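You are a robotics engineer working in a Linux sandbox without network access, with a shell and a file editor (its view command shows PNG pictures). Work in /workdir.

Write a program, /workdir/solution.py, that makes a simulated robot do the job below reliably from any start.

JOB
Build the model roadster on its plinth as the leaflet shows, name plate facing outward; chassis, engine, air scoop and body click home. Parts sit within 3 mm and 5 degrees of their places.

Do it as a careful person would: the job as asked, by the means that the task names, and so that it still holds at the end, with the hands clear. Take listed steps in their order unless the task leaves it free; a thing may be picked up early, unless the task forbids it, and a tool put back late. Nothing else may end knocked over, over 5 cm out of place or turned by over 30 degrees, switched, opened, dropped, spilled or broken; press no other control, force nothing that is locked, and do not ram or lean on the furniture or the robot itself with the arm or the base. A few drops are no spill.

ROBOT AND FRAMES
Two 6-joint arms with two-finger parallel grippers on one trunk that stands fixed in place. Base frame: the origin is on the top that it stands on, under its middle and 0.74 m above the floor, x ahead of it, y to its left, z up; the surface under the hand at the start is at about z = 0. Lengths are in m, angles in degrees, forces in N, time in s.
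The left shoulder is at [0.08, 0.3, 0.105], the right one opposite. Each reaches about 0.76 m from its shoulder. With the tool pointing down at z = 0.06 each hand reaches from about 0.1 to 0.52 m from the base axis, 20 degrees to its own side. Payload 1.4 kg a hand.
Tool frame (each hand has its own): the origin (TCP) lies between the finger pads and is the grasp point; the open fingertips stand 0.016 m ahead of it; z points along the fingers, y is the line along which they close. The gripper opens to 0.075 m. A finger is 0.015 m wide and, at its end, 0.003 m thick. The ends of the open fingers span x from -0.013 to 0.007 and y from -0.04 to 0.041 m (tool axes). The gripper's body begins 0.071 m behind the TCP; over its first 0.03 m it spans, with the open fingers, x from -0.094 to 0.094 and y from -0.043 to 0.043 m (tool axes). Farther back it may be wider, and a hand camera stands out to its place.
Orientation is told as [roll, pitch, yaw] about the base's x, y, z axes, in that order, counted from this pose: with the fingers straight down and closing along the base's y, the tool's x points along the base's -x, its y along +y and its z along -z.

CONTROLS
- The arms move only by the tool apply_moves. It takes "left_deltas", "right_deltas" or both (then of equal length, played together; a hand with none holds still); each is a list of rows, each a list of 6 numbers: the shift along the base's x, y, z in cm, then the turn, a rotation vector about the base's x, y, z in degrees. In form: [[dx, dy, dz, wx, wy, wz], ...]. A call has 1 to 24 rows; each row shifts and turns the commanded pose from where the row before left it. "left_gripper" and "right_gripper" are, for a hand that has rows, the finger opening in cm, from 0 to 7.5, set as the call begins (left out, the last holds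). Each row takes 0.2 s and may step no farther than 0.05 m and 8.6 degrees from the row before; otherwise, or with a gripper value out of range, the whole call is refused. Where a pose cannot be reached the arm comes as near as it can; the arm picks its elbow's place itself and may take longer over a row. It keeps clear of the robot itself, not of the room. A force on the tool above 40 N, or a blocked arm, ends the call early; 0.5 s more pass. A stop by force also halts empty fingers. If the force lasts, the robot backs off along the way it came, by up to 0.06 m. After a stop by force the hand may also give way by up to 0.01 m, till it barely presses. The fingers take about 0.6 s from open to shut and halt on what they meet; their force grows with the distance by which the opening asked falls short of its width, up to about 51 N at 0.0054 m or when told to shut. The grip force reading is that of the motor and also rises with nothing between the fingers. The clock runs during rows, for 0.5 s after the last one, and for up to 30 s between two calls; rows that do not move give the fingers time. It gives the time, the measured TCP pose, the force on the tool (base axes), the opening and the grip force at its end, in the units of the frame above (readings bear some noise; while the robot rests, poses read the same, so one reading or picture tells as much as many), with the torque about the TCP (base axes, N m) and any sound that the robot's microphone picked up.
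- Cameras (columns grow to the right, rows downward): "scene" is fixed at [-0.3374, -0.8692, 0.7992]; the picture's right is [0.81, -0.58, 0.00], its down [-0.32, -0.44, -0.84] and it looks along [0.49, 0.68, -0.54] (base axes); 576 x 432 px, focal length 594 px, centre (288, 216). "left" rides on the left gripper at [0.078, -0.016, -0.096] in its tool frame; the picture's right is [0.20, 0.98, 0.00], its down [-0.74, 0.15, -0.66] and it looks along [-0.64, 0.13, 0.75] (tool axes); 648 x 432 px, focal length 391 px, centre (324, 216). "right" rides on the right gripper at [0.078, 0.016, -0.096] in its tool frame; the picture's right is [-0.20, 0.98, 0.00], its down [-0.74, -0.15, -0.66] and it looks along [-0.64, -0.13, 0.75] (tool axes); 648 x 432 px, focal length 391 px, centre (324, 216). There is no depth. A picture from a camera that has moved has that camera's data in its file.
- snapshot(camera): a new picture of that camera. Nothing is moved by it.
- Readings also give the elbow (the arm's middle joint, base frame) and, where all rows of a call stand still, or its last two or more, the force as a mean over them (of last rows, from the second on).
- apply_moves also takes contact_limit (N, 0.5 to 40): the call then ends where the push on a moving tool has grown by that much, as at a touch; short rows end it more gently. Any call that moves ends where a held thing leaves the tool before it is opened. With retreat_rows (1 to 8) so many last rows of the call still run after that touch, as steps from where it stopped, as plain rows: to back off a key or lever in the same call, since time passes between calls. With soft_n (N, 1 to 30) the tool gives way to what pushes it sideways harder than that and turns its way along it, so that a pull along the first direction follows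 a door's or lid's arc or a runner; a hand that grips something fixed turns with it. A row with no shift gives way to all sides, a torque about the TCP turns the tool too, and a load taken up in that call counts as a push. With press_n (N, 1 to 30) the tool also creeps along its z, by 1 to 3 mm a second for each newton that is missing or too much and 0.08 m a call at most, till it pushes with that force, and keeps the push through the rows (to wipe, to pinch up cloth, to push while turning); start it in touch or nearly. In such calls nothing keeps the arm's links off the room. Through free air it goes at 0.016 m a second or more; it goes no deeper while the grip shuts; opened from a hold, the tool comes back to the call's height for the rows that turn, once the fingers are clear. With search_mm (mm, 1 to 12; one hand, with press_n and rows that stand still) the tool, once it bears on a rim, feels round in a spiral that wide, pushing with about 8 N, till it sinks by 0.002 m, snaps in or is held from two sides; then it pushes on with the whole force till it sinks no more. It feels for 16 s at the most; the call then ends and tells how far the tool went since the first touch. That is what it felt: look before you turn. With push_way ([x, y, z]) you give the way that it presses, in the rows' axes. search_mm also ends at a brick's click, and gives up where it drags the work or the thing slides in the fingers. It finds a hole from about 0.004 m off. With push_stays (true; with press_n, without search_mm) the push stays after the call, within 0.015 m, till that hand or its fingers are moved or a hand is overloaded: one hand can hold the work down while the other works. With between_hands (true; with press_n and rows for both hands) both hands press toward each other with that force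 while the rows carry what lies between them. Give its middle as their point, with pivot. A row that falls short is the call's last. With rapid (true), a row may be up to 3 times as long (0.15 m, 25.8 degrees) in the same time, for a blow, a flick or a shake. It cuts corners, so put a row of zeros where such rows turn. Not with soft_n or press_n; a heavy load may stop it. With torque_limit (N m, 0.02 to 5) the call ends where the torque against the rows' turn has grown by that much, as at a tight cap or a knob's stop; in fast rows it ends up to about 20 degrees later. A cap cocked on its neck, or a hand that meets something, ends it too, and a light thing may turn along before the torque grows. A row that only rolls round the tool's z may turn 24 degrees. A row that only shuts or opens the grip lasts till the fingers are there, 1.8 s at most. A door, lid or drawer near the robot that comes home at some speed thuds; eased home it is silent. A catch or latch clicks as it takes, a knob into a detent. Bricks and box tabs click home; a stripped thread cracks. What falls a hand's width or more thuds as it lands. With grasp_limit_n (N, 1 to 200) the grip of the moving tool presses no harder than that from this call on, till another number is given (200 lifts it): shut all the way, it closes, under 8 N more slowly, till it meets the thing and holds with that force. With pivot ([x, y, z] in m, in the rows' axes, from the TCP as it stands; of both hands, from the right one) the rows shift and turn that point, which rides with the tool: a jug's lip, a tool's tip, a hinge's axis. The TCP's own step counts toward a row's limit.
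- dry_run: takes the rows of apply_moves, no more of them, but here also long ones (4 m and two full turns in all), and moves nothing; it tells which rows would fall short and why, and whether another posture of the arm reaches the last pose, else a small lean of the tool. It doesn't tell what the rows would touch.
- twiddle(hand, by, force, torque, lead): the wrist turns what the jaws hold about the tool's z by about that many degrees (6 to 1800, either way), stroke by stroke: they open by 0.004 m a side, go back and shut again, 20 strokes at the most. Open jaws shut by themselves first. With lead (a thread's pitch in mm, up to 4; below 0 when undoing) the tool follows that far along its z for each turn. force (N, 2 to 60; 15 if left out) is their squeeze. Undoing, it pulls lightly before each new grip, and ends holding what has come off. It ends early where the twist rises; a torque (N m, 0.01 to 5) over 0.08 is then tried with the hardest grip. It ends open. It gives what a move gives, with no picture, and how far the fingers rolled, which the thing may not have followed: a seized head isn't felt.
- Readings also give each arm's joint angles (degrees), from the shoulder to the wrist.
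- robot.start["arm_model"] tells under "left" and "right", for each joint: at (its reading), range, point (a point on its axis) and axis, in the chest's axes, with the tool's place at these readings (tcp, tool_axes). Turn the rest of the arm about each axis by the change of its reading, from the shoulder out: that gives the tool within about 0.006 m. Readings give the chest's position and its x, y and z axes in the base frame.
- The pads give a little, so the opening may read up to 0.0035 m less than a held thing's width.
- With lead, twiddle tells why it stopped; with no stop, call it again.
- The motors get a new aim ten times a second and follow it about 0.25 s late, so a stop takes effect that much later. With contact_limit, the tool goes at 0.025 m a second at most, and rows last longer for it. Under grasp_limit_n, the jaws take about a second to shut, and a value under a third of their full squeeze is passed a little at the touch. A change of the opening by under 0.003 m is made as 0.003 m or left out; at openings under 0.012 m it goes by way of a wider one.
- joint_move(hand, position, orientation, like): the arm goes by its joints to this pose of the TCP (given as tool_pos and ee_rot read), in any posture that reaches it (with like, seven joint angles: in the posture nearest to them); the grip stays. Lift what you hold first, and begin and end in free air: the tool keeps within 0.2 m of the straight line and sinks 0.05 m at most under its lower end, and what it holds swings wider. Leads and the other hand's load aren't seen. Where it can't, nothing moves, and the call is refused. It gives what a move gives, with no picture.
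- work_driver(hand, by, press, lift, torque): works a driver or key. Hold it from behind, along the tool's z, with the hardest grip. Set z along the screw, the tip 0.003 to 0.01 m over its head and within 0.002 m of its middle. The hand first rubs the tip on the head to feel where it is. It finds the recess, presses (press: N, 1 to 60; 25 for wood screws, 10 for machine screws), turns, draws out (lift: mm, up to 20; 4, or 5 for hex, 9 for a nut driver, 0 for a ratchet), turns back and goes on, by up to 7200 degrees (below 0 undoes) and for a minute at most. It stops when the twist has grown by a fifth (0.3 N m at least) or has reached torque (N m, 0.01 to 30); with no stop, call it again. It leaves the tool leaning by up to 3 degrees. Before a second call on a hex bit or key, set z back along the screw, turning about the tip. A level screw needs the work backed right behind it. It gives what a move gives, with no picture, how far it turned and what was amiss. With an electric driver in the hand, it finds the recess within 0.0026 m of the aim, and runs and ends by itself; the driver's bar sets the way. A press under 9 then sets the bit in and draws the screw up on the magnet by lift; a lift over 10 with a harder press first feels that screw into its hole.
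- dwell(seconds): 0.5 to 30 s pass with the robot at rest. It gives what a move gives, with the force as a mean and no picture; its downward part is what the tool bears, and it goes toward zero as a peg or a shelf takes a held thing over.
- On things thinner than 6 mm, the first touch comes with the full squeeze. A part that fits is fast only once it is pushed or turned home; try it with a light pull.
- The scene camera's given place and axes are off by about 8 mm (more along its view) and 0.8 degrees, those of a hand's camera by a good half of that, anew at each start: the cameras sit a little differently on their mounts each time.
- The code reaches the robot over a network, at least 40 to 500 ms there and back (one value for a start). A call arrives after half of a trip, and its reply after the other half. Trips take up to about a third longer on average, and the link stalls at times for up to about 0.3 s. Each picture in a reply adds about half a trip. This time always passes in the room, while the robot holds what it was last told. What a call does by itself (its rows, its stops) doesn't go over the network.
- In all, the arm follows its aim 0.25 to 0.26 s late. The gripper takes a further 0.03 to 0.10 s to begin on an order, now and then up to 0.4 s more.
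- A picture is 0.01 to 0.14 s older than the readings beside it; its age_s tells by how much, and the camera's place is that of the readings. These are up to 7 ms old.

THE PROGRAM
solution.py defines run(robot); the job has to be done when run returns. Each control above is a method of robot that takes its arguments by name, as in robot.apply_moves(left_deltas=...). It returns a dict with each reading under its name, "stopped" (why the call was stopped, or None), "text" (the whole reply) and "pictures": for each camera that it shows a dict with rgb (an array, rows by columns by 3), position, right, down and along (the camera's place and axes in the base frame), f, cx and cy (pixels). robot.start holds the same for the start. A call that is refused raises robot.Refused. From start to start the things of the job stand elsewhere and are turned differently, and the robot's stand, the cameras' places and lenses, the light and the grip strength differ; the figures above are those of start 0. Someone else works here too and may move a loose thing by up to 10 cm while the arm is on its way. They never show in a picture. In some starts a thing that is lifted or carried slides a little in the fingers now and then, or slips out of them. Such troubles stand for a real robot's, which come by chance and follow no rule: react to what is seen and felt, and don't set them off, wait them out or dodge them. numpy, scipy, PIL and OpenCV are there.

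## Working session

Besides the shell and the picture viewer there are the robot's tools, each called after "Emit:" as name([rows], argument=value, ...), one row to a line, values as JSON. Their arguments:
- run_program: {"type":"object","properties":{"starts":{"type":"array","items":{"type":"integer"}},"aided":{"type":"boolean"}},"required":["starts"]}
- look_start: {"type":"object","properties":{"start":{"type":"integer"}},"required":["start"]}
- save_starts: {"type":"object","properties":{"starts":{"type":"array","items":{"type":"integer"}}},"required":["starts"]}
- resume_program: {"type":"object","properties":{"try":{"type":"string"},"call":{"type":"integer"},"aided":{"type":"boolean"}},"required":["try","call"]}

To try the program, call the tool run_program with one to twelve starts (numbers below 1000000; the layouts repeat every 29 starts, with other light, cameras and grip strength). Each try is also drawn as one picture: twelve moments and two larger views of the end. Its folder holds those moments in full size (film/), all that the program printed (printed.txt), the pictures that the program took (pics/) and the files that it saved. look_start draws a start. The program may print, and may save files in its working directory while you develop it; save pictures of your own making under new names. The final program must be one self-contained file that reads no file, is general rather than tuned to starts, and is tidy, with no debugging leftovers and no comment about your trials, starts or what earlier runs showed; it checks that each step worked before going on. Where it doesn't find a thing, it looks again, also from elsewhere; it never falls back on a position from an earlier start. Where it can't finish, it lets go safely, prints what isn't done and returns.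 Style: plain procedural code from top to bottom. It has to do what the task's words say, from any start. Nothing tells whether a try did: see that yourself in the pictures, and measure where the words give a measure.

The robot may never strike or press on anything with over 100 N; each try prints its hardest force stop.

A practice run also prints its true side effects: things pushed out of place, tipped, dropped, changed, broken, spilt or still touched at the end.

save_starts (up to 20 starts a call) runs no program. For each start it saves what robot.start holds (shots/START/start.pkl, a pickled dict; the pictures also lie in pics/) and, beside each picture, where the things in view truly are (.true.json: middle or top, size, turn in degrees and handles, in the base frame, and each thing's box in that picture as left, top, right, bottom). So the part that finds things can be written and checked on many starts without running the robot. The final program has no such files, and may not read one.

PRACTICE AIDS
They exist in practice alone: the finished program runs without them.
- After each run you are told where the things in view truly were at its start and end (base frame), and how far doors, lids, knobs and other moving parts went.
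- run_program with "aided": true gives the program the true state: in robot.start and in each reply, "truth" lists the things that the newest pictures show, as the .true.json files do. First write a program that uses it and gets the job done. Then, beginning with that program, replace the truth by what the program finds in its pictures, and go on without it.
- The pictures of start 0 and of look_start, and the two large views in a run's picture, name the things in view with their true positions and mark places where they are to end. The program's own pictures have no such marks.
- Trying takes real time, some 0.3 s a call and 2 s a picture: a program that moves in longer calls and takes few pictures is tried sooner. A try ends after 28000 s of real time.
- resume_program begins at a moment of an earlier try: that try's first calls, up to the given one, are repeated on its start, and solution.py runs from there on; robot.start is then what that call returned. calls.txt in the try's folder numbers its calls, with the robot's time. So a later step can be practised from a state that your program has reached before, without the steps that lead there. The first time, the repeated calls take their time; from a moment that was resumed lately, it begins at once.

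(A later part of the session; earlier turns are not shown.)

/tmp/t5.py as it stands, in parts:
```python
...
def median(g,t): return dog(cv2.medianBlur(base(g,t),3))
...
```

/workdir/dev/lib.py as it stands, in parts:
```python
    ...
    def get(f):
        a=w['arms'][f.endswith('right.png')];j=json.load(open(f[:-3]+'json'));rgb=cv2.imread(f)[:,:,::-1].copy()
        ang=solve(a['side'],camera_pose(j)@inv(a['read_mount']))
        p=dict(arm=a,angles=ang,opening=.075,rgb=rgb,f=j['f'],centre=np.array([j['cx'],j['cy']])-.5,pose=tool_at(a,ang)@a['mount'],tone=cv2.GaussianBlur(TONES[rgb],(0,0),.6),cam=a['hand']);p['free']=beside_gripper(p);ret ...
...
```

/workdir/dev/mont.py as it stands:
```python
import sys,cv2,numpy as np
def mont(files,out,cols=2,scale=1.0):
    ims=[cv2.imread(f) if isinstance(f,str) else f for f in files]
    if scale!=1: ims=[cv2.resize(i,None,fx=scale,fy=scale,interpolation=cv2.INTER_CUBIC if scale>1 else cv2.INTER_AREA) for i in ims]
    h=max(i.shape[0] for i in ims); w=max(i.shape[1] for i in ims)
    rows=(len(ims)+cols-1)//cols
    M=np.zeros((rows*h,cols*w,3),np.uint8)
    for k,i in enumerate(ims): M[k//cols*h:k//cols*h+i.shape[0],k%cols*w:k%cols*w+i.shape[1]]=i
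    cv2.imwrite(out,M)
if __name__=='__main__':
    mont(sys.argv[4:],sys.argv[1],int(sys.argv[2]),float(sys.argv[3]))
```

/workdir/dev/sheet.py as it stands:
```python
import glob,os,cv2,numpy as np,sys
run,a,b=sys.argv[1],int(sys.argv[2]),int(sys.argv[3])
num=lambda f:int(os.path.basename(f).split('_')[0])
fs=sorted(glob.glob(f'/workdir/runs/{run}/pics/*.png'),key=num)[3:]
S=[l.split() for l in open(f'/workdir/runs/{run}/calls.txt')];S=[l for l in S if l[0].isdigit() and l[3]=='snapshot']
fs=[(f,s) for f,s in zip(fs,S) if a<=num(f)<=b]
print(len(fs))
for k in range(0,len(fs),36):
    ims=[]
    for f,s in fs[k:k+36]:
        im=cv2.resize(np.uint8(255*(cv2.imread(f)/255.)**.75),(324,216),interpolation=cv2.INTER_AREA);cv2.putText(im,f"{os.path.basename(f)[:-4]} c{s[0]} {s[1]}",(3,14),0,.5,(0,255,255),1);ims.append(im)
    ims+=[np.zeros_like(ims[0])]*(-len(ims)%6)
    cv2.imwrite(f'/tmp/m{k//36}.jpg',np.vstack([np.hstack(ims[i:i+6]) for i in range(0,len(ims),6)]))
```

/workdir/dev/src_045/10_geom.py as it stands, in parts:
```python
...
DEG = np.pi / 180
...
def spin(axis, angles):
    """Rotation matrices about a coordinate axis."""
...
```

View /tmp/a.jpg

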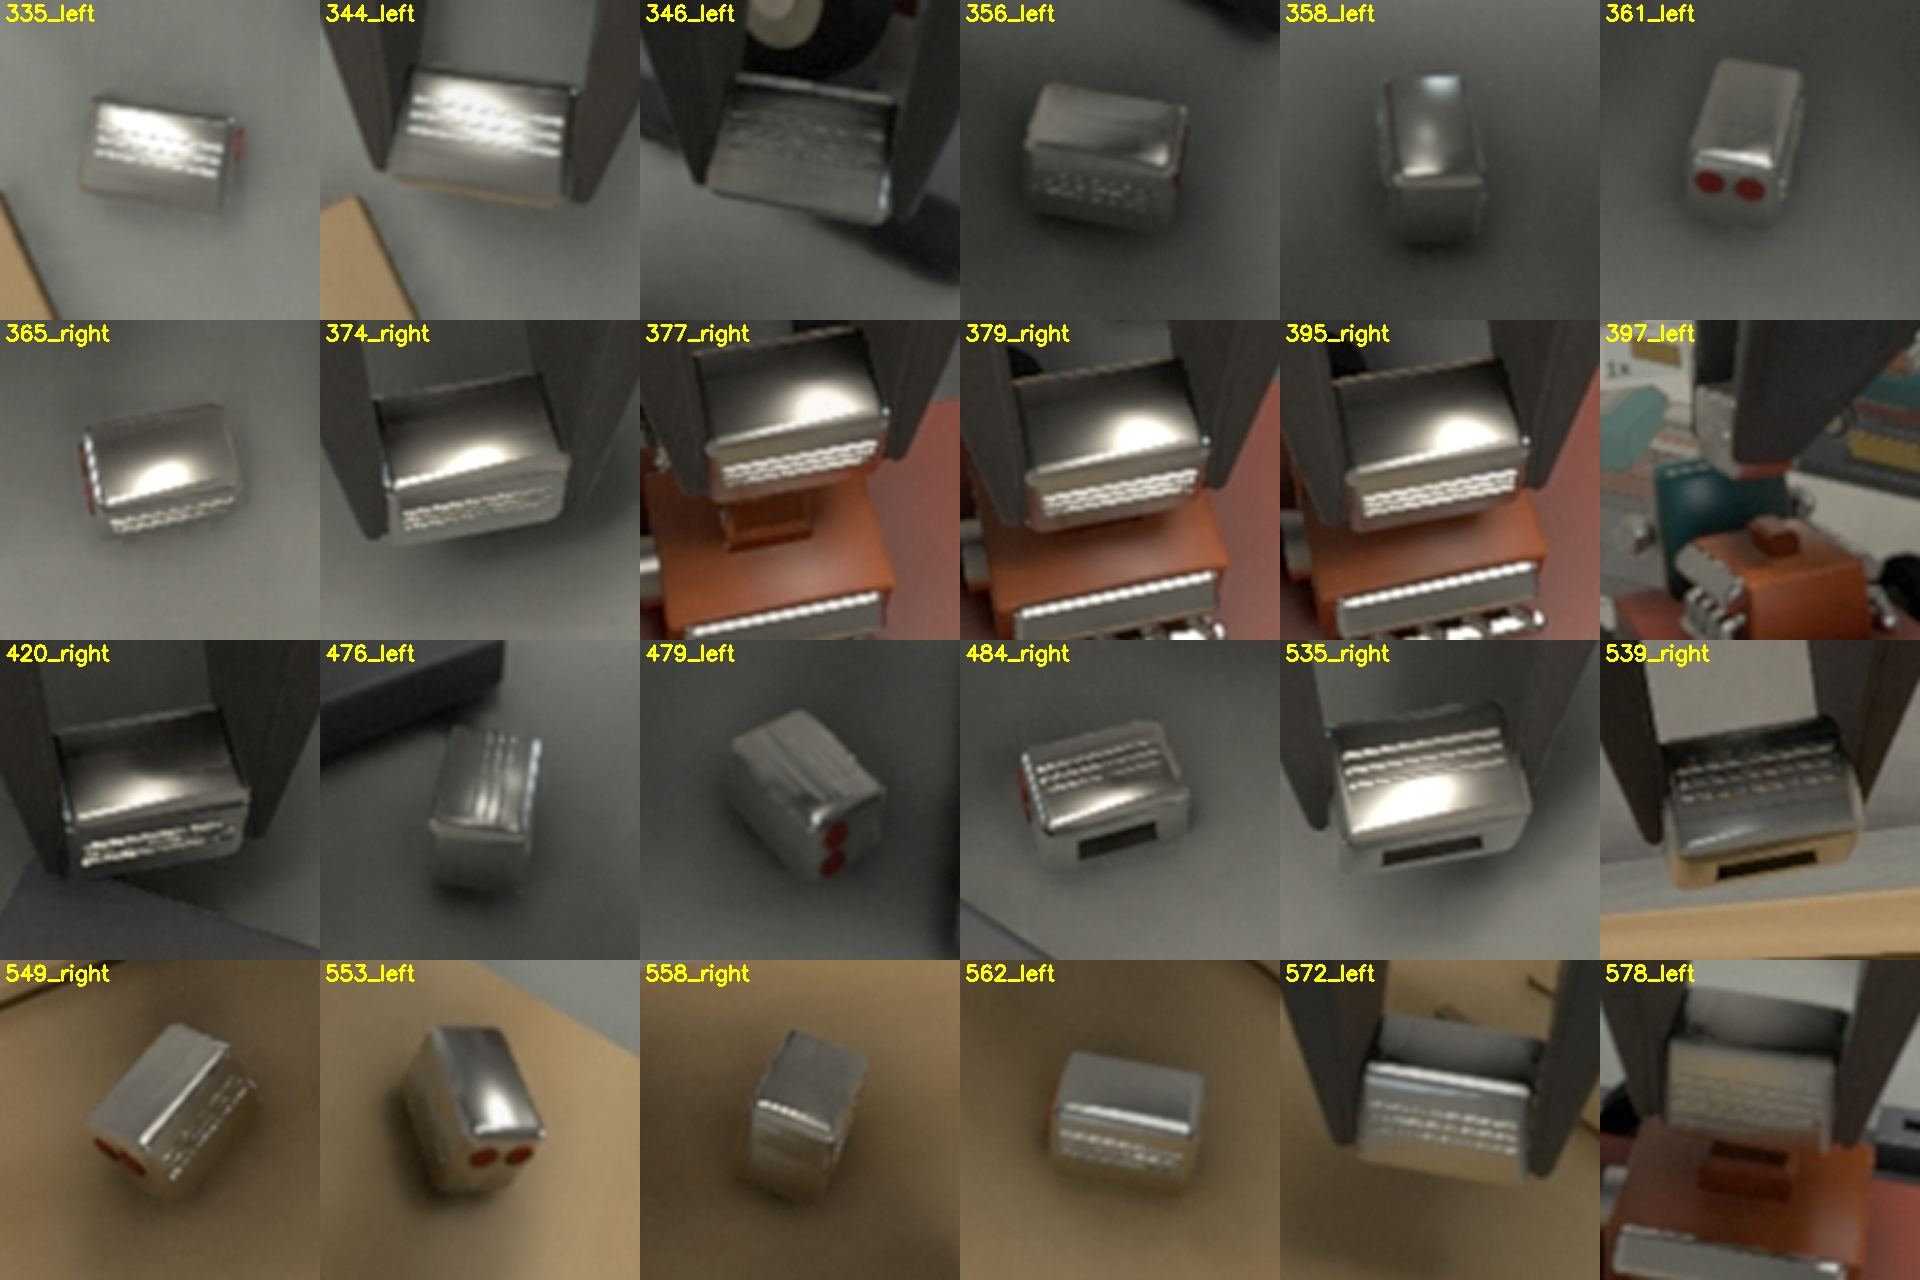

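View /tmp/s253.jpg

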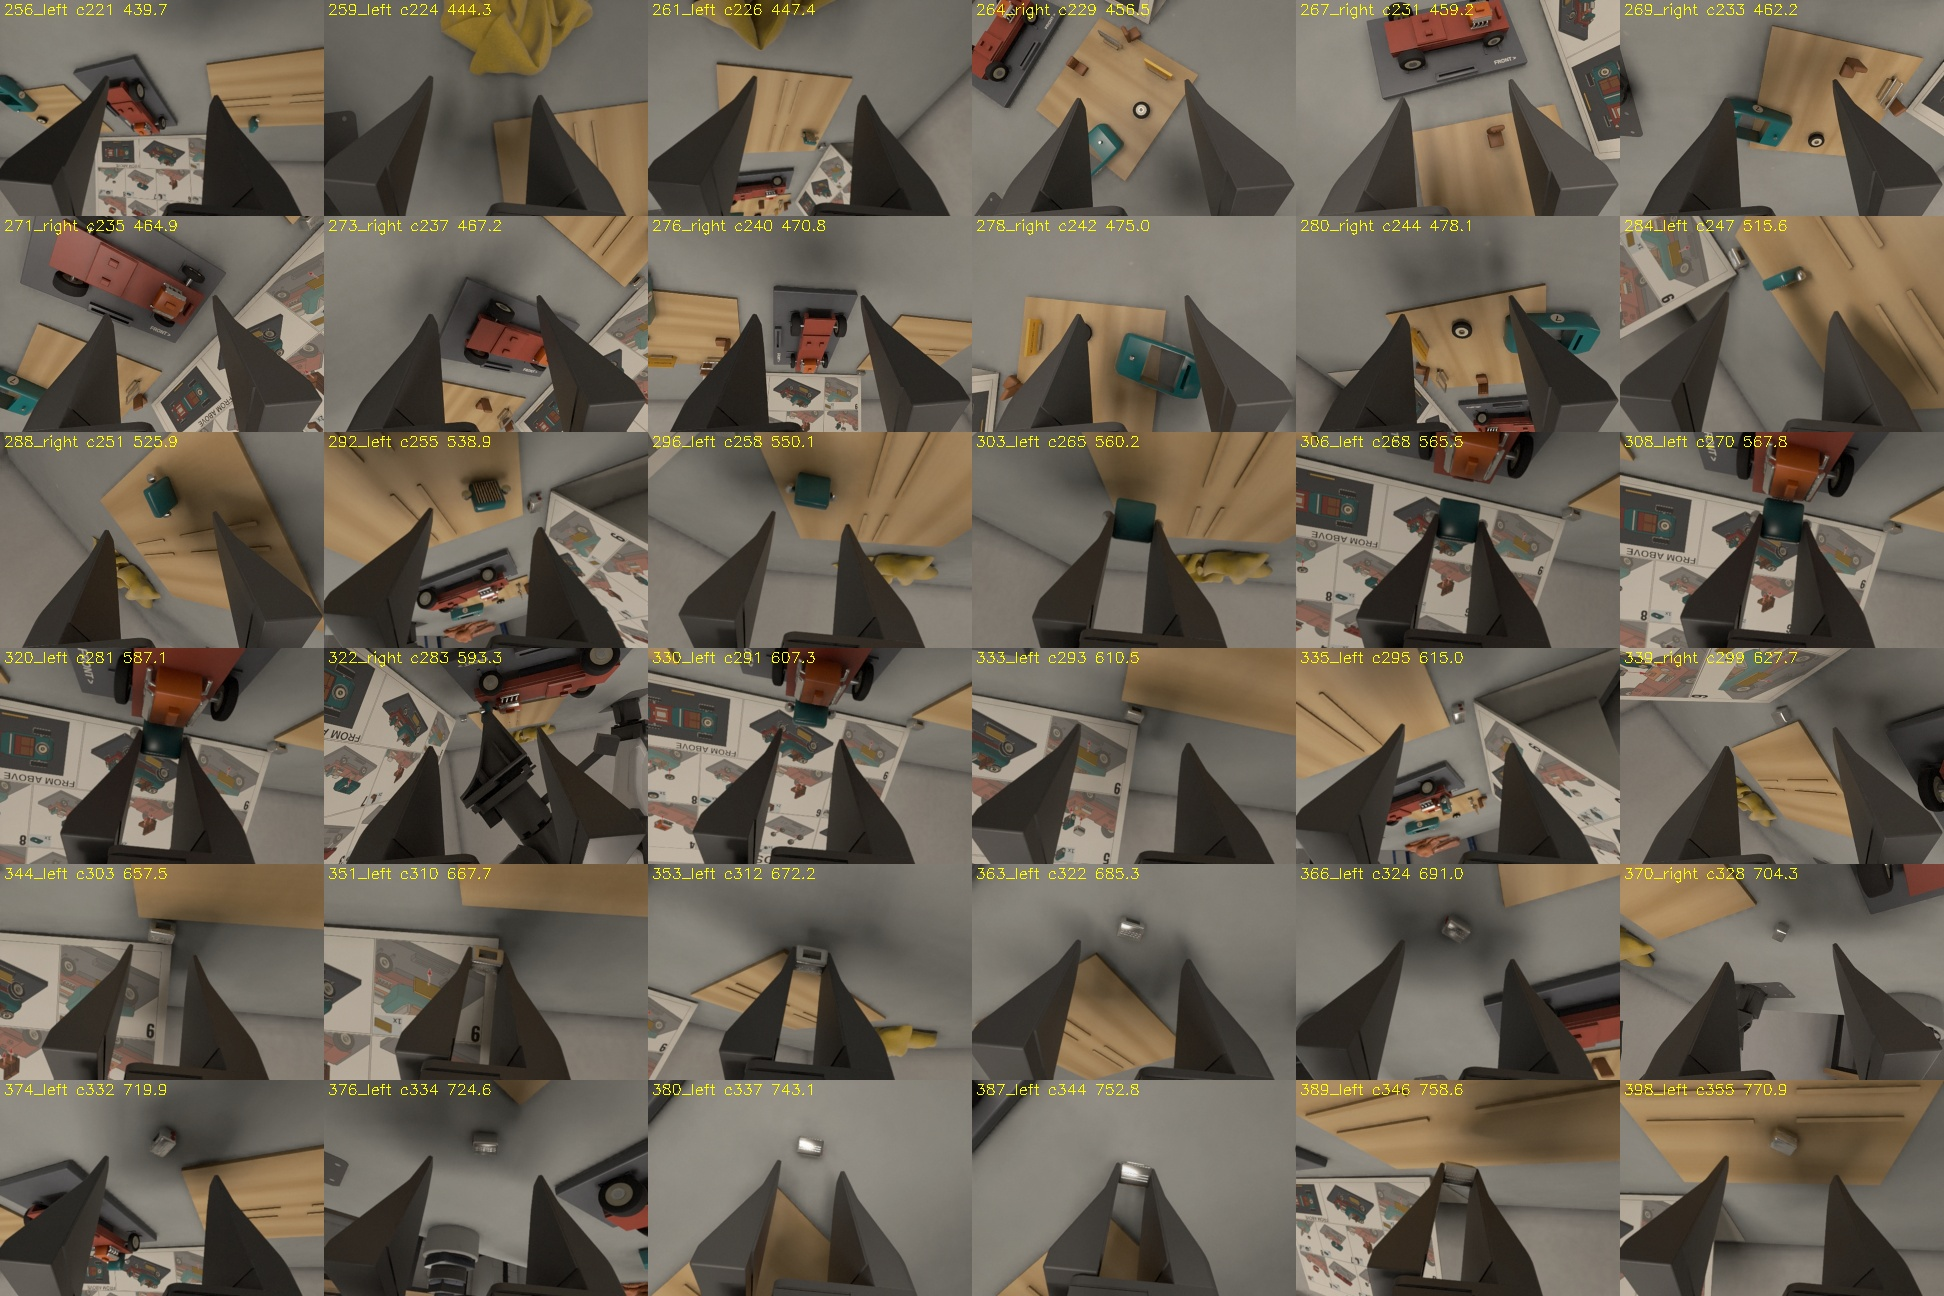

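View /tmp/s254.jpg

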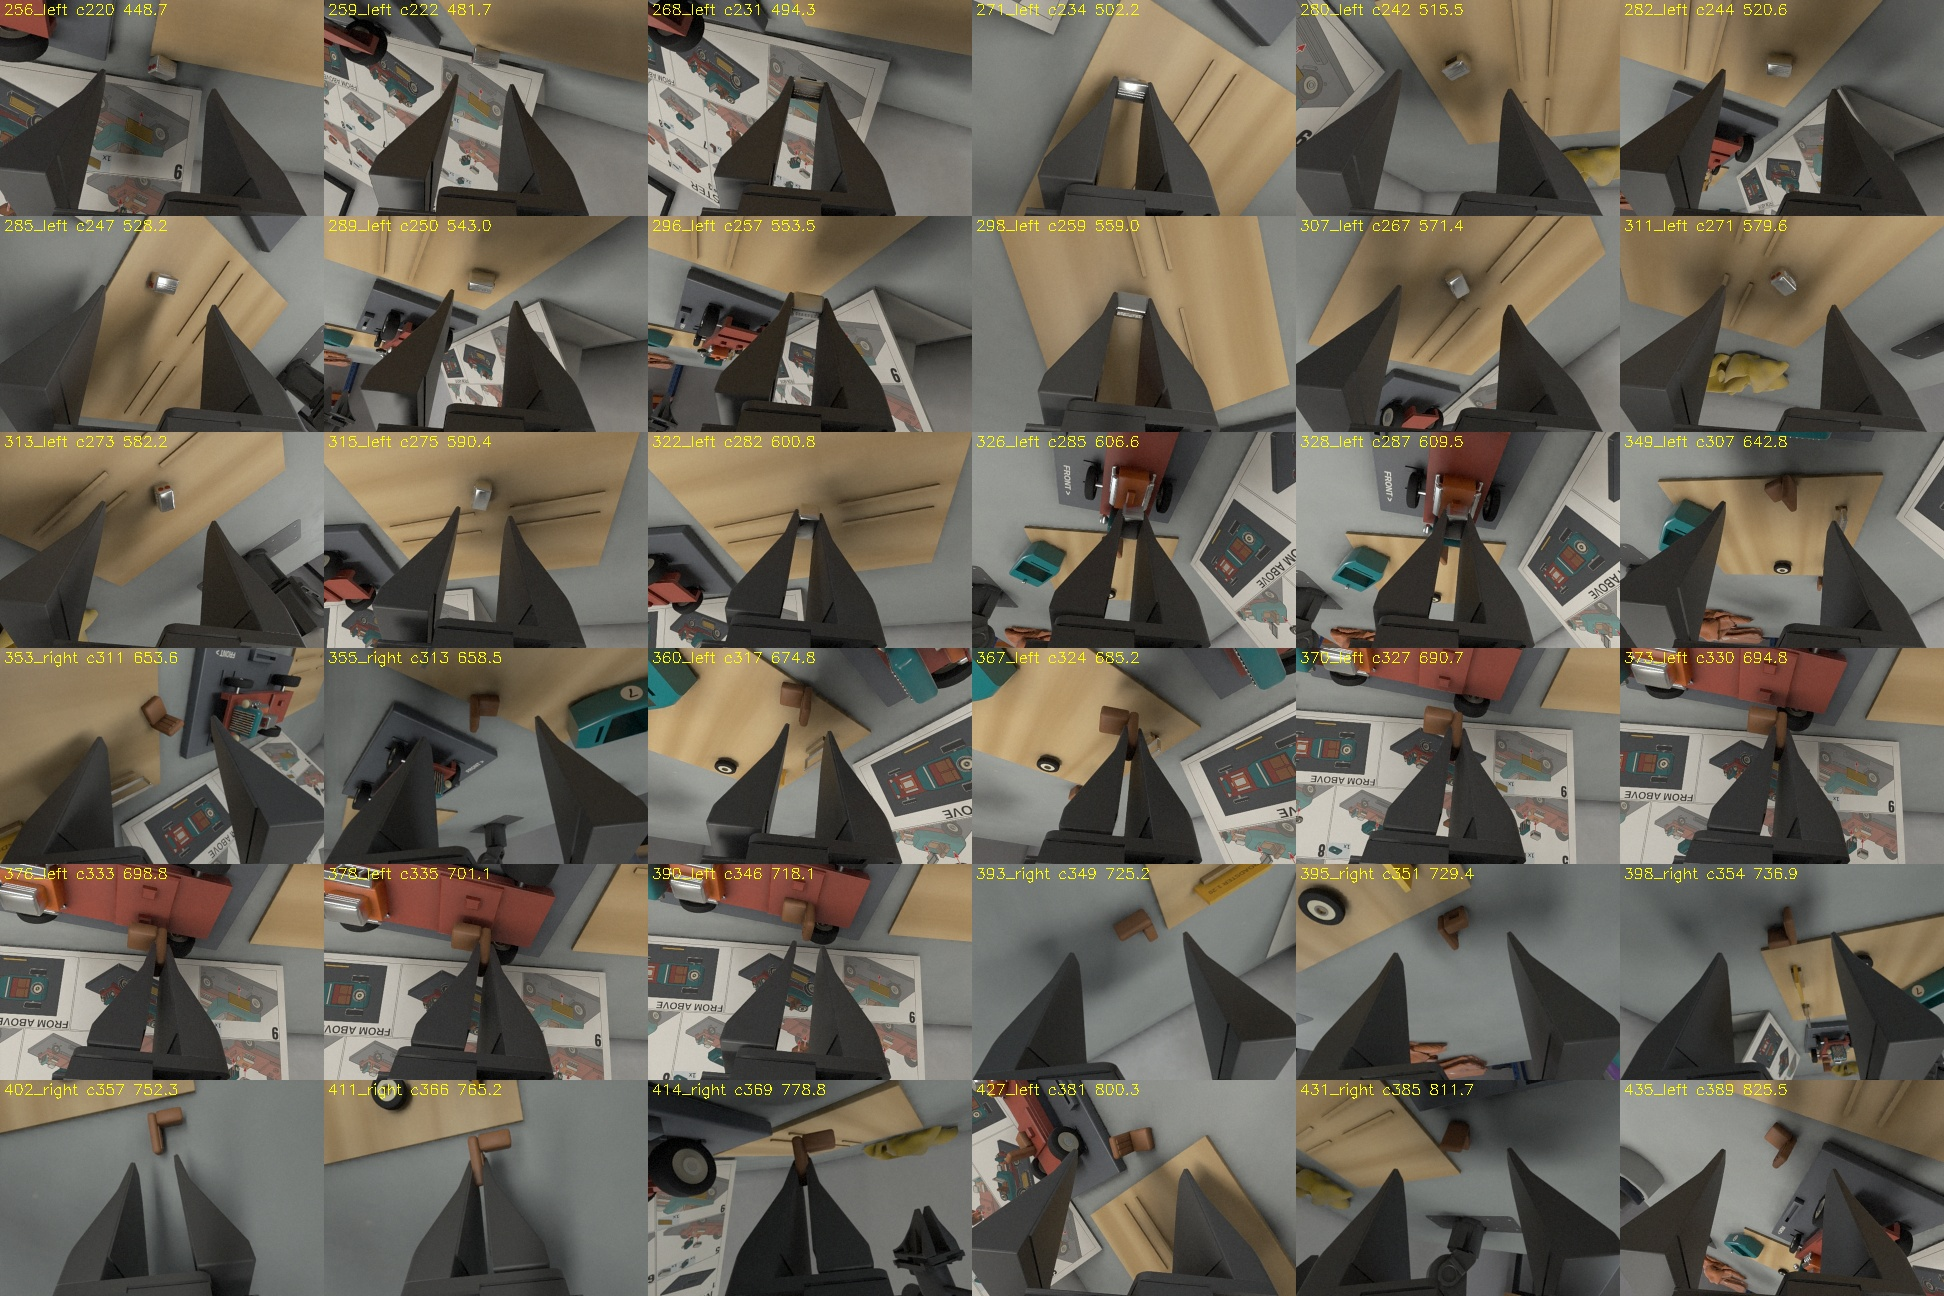

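View /tmp/s244.jpg

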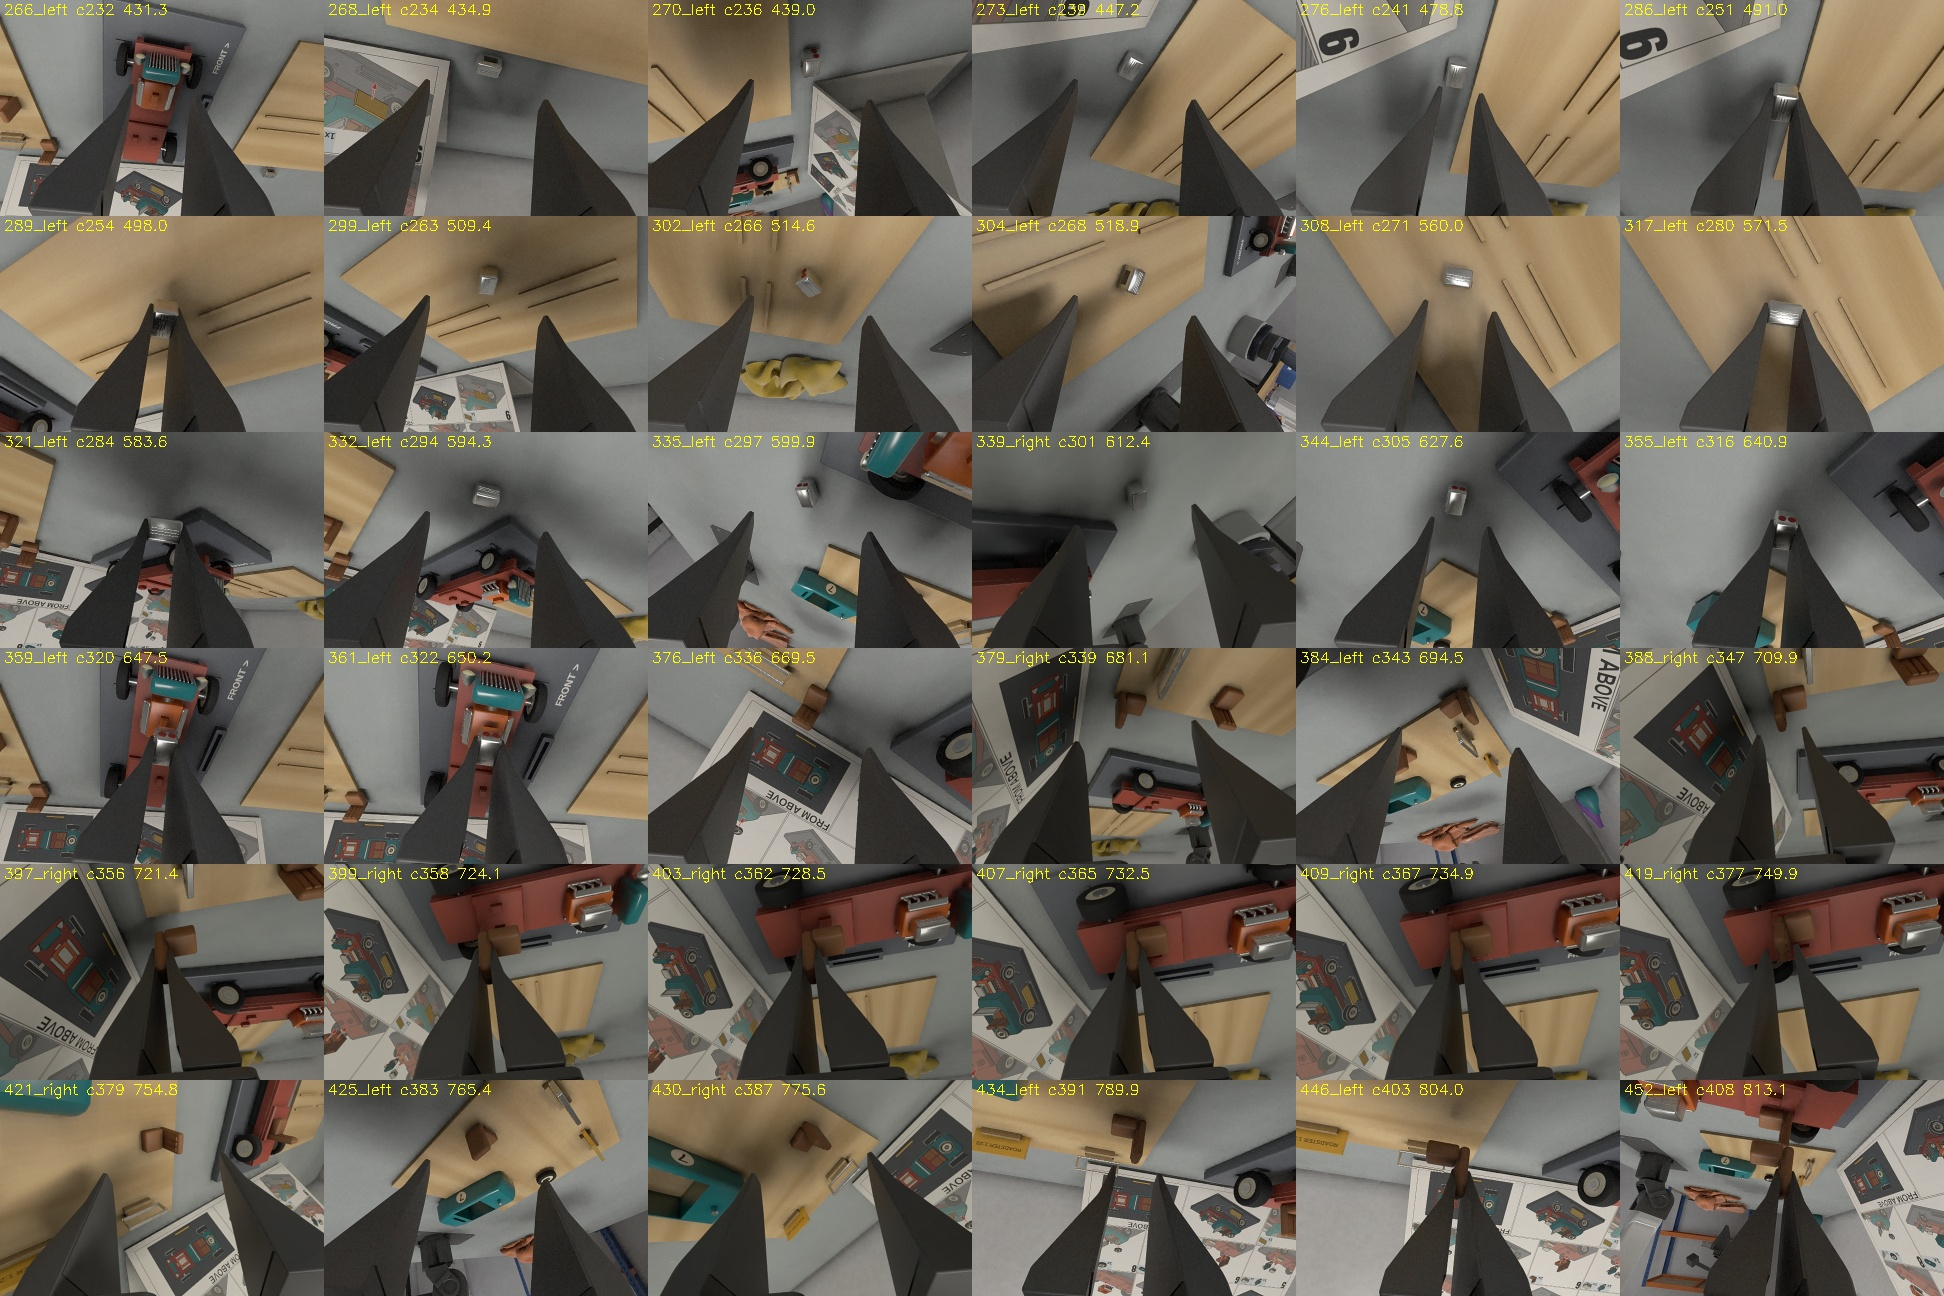

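```bash
cd /workdir/dev && cat > /tmp/ends.py <<'E'
exec(open("/workdir/dev/lib.py").read())
D={
232:((239,18,-114),dict(fa=(219,-46,30,66),ra=(269,67,33,-114),rad=(213,-59,57,-114),s1=(269,37,63,-114),s2=(248,47,63,-114),sp=(272,72,73,0),ws=(244,10,73,66),np=(186,42,27,-114),ch=(244,11,41,-114),en=(225,-32,53,-115),sc=(225,-31,67,-114),bo=(258,42,59,-114))),
236:((338,54,-169),dict(fa=(275,34,30,12),ra=(396,59,33,-169),s1=(366,64,63,-170),s2=(370,41,63,-169),sp=(401,60,73,0),ws=(334,46,73,-169),np=(327,112,27,-169),ch=(335,46,41,-169),en=(289,37,53,-168),sc=(290,37,67,-169),bo=(369,53,59,-169))),
238:((371,62,16),dict(fa=(433,88,30,16),ra=(312,55,33,-164),rad=(447,91,57,16),s1=(337,73,63,15),s2=(343,50,63,16),sp=(308,52,73,0),ws=(374,70,73,-164),np=(387,6,27,16),ch=(373,70,41,15),en=(419,83,53,16),sc=(417,83,67,15),bo=(340,61,59,15))),
242:((307,66,3),dict(fa=(371,78,30,3),ra=(249,72,33,3),rad=(387,79,57,4),s1=(276,84,63,1),s2=(277,61,63,5),sp=(243,70,73,0),ws=(311,74,73,-177),np=(310,8,27,4),ch=(310,74,41,3),en=(357,77,53,4),sc=(356,77,67,3),bo=(276,72,59,3))),
244:((316,32,174),dict(fa=(249,32,30,-6),ra=(373,18,33,-6),rad=(235,33,57,173),s1=(346,33,63,174),s2=(344,10,63,175),sp=(378,18,73,0),ws=(310,25,73,174),np=(322,90,27,174),ch=(311,25,41,174),en=(264,30,53,174),sc=(266,30,67,174),bo=(345,22,59,174))),
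247:((320,64,166),dict(fa=(254,73,30,166),ra=(375,42,33,-14),rad=(240,76,57,165),s1=(344,38,63,165),s2=(350,60,63,166),sp=(379,41,73,0),ws=(314,58,73,166),np=(334,120,27,165),ch=(315,57,41,166),en=(269,69,53,166),sc=(270,69,67,166),bo=(348,49,59,165))),
251:((270,-90,-25),dict(fa=(334,-110,30,-25),ra=(221,-59,33,-25),rad=(347,-117,57,-25),s1=(251,-60,63,-28),s2=(241,-81,63,-24),sp=(216,-56,73,0),ws=(278,-85,73,155),np=(246,-143,27,-25),ch=(277,-84,41,-25),en=(320,-105,53,-25),sc=(318,-104,67,-25),bo=(246,-70,59,-25))),
253:((345,-49,4),dict(fa=(411,-37,30,4),ra=(286,-45,33,4),rad=(426,-36,57,4),s1=(316,-55,63,4),ws=(350,-41,73,4),np=(350,-107,27,4),ch=(349,-41,41,4),en=(396,-38,53,4),sc=(394,-38,67,3),bo=(315,-44,59,4))),
254:((366,79,-98),dict(fa=(364,13,30,82),ra=(380,136,33,-98),rad=(362,-3,57,-98),s1=(388,106,63,-97),s2=(366,109,63,-98),sp=(381,140,73,0),ws=(372,72,73,-98),np=(308,87,27,-99),ch=(372,74,41,-98),en=(366,27,53,-97),sc=(366,28,67,-97),bo=(377,107,59,-98))),
256:((276,31,-90),dict(fa=(282,-36,30,90),ra=(284,88,33,-90),rad=(283,-50,57,-91),s1=(295,60,63,-90),s2=(272,60,63,-90),sp=(284,94,73,0),ws=(283,25,73,89),np=(218,31,27,-90),ch=(284,27,41,-90),en=(283,-21,53,-91),sc=(283,-19,67,-91),bo=(284,61,59,-90))),
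257:((319,-26,14),dict(fa=(381,-3,30,14),ra=(260,-34,33,-166),rad=(396,1,57,14),s1=(285,-15,63,14),s2=(291,-37,63,14),sp=(256,-34,73,0),ws=(322,-17,73,-166),np=(334,-83,27,15),ch=(321,-18,41,14),en=(367,-6,53,15),sc=(365,-6,67,14),bo=(288,-26,59,14)))}
L={}
for s,(p,d) in D.items():
    R=spin(2,p[2]*DEG)
    for k,v in d.items():
        q=R.T@np.array([v[0]-p[0],v[1]-p[1],v[2]])-(0,7.5,0)
        if k[0]=='s' and k[1] in '12': k='seat';q[1]=abs(q[1])
        per=180 if k in('fa','ra','ws') else 360
        L.setdefault(k,[]).append((s,q,0 if k=='sp' else (v[3]-p[2]+per/2)%per-per/2))
for k,l in L.items():
    m=np.median([q for _,q,_ in l],0);m[1]={'seat':11.5,'np':-66}.get(k,0)
    print(k,m.round(1),'max off',max((round(float(np.linalg.norm(q-m)),1),s) for s,q,_ in l),'max turn',max(abs(a) for *_,a in l))
E
python /tmp/ends.py; python sheet.py 046_start257 663 3000
```

```text
fa [66.5  0.  30. ] max off (2.2, 242) max turn 1.0
ra [-58.2   0.   33. ] max off (2.1, 238) max turn 0.0
rad [81.  0. 57.] max off (1.4, 242) max turn 1.0
seat [-29.8  11.5  63. ] max off (1.0, 254) max turn 3.0
sp [-63.   0.  73.] max off (1.4, 236) max turn 0
ws [ 5.2  0.  73. ] max off (1.0, 254) max turn 1.0
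np [ -0. -66.  27.] max off (1.0, 253) max turn 1.0
ch [ 4.1  0.  41. ] max off (1.1, 247) max turn 1.0
en [51.5  0.  53. ] max off (1.3, 242) max turn 1.0
sc [49.7  0.  67. ] max off (0.9, 254) max turn 1.0
bo [-30.1   0.   59. ] max off (1.0, 254) max turn 1.0
210
```

View /workdir/runs/046_start253/film.png

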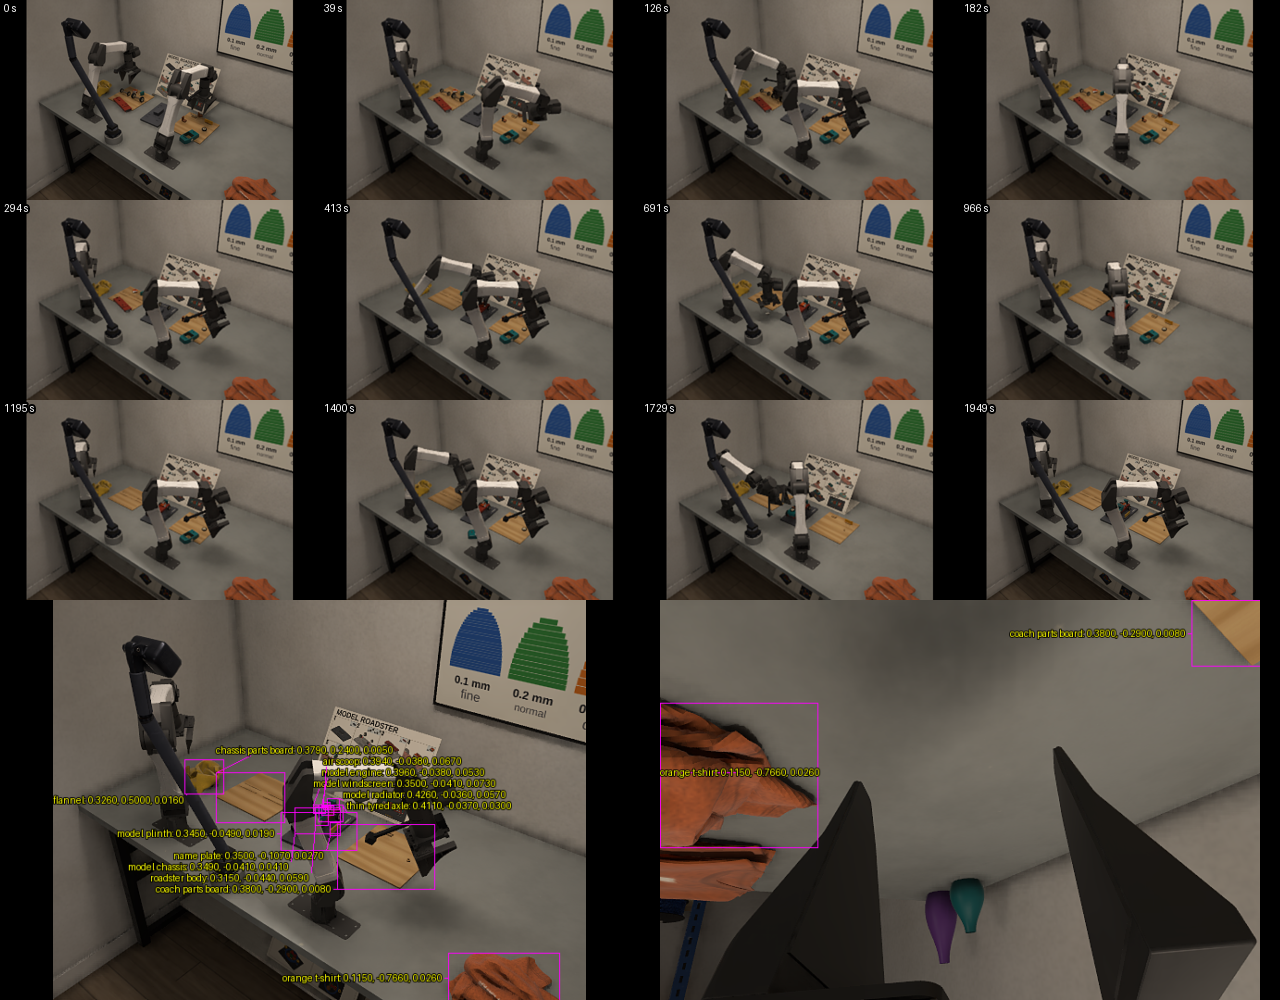

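View /workdir/runs/046_start236/film.png

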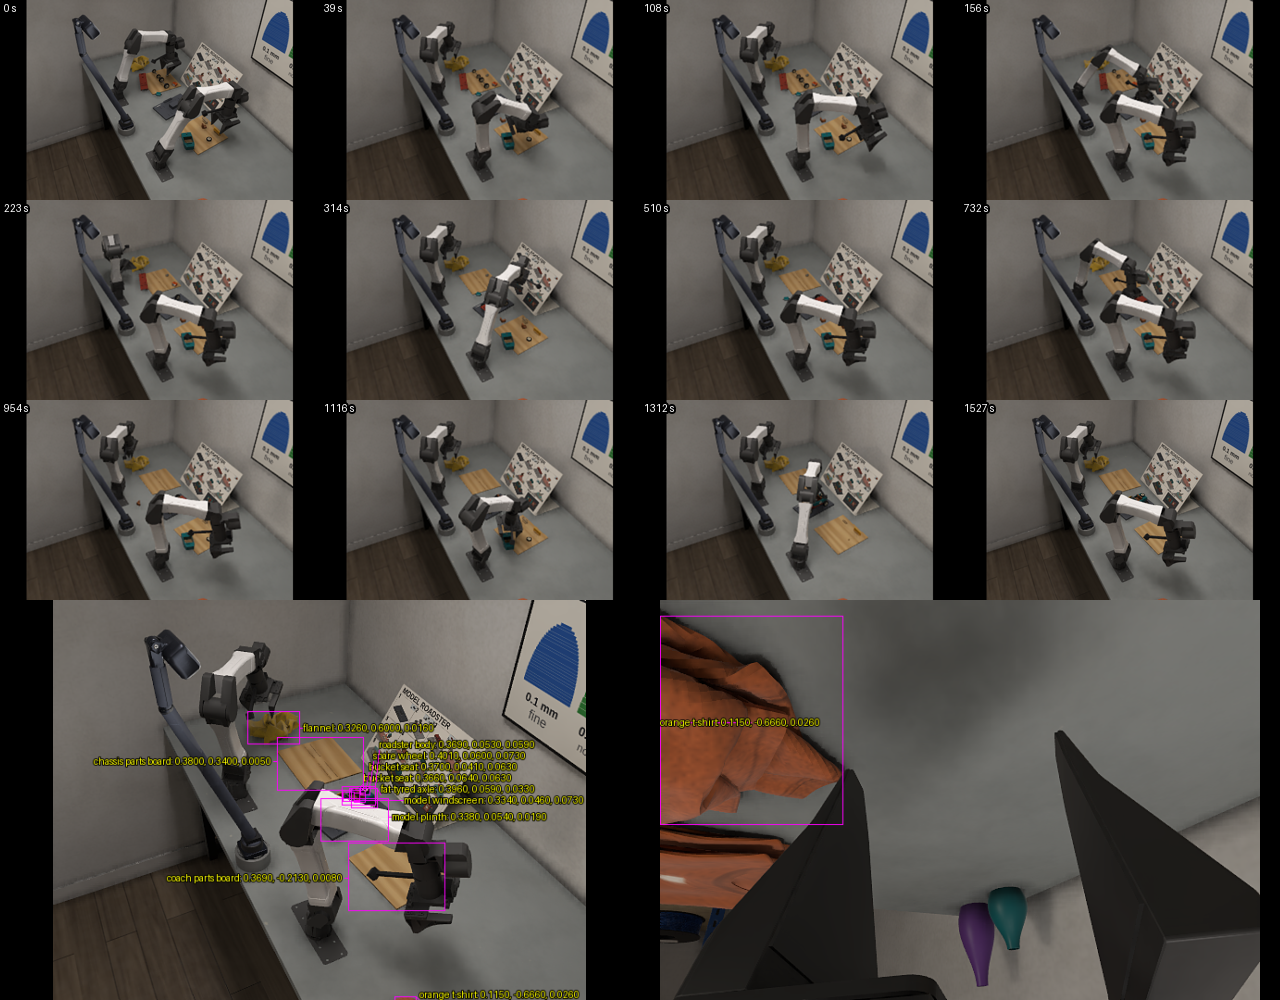

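```bash
cd /workdir/dev && python - <<'E'
import glob,os,cv2,numpy as np
rows=[]
for r in (236,253):
    fs=sorted(glob.glob(f'/workdir/runs/046_start{r}/pics/*.png'),key=lambda f:int(os.path.basename(f).split('_')[0]))[-6:]
    ims=[]
    for f in fs:
        im=cv2.rotate(np.uint8(255*(cv2.imread(f)/255.)**.75),cv2.ROTATE_180);cv2.putText(im,f'{r} '+os.path.basename(f),(5,20),0,.7,(0,255,255),2);ims.append(im)
    rows+=[np.hstack(ims[:3]),np.hstack(ims[3:])]
cv2.imwrite('/tmp/a.jpg',np.vstack(rows))
E
```

```text
(no output)
```

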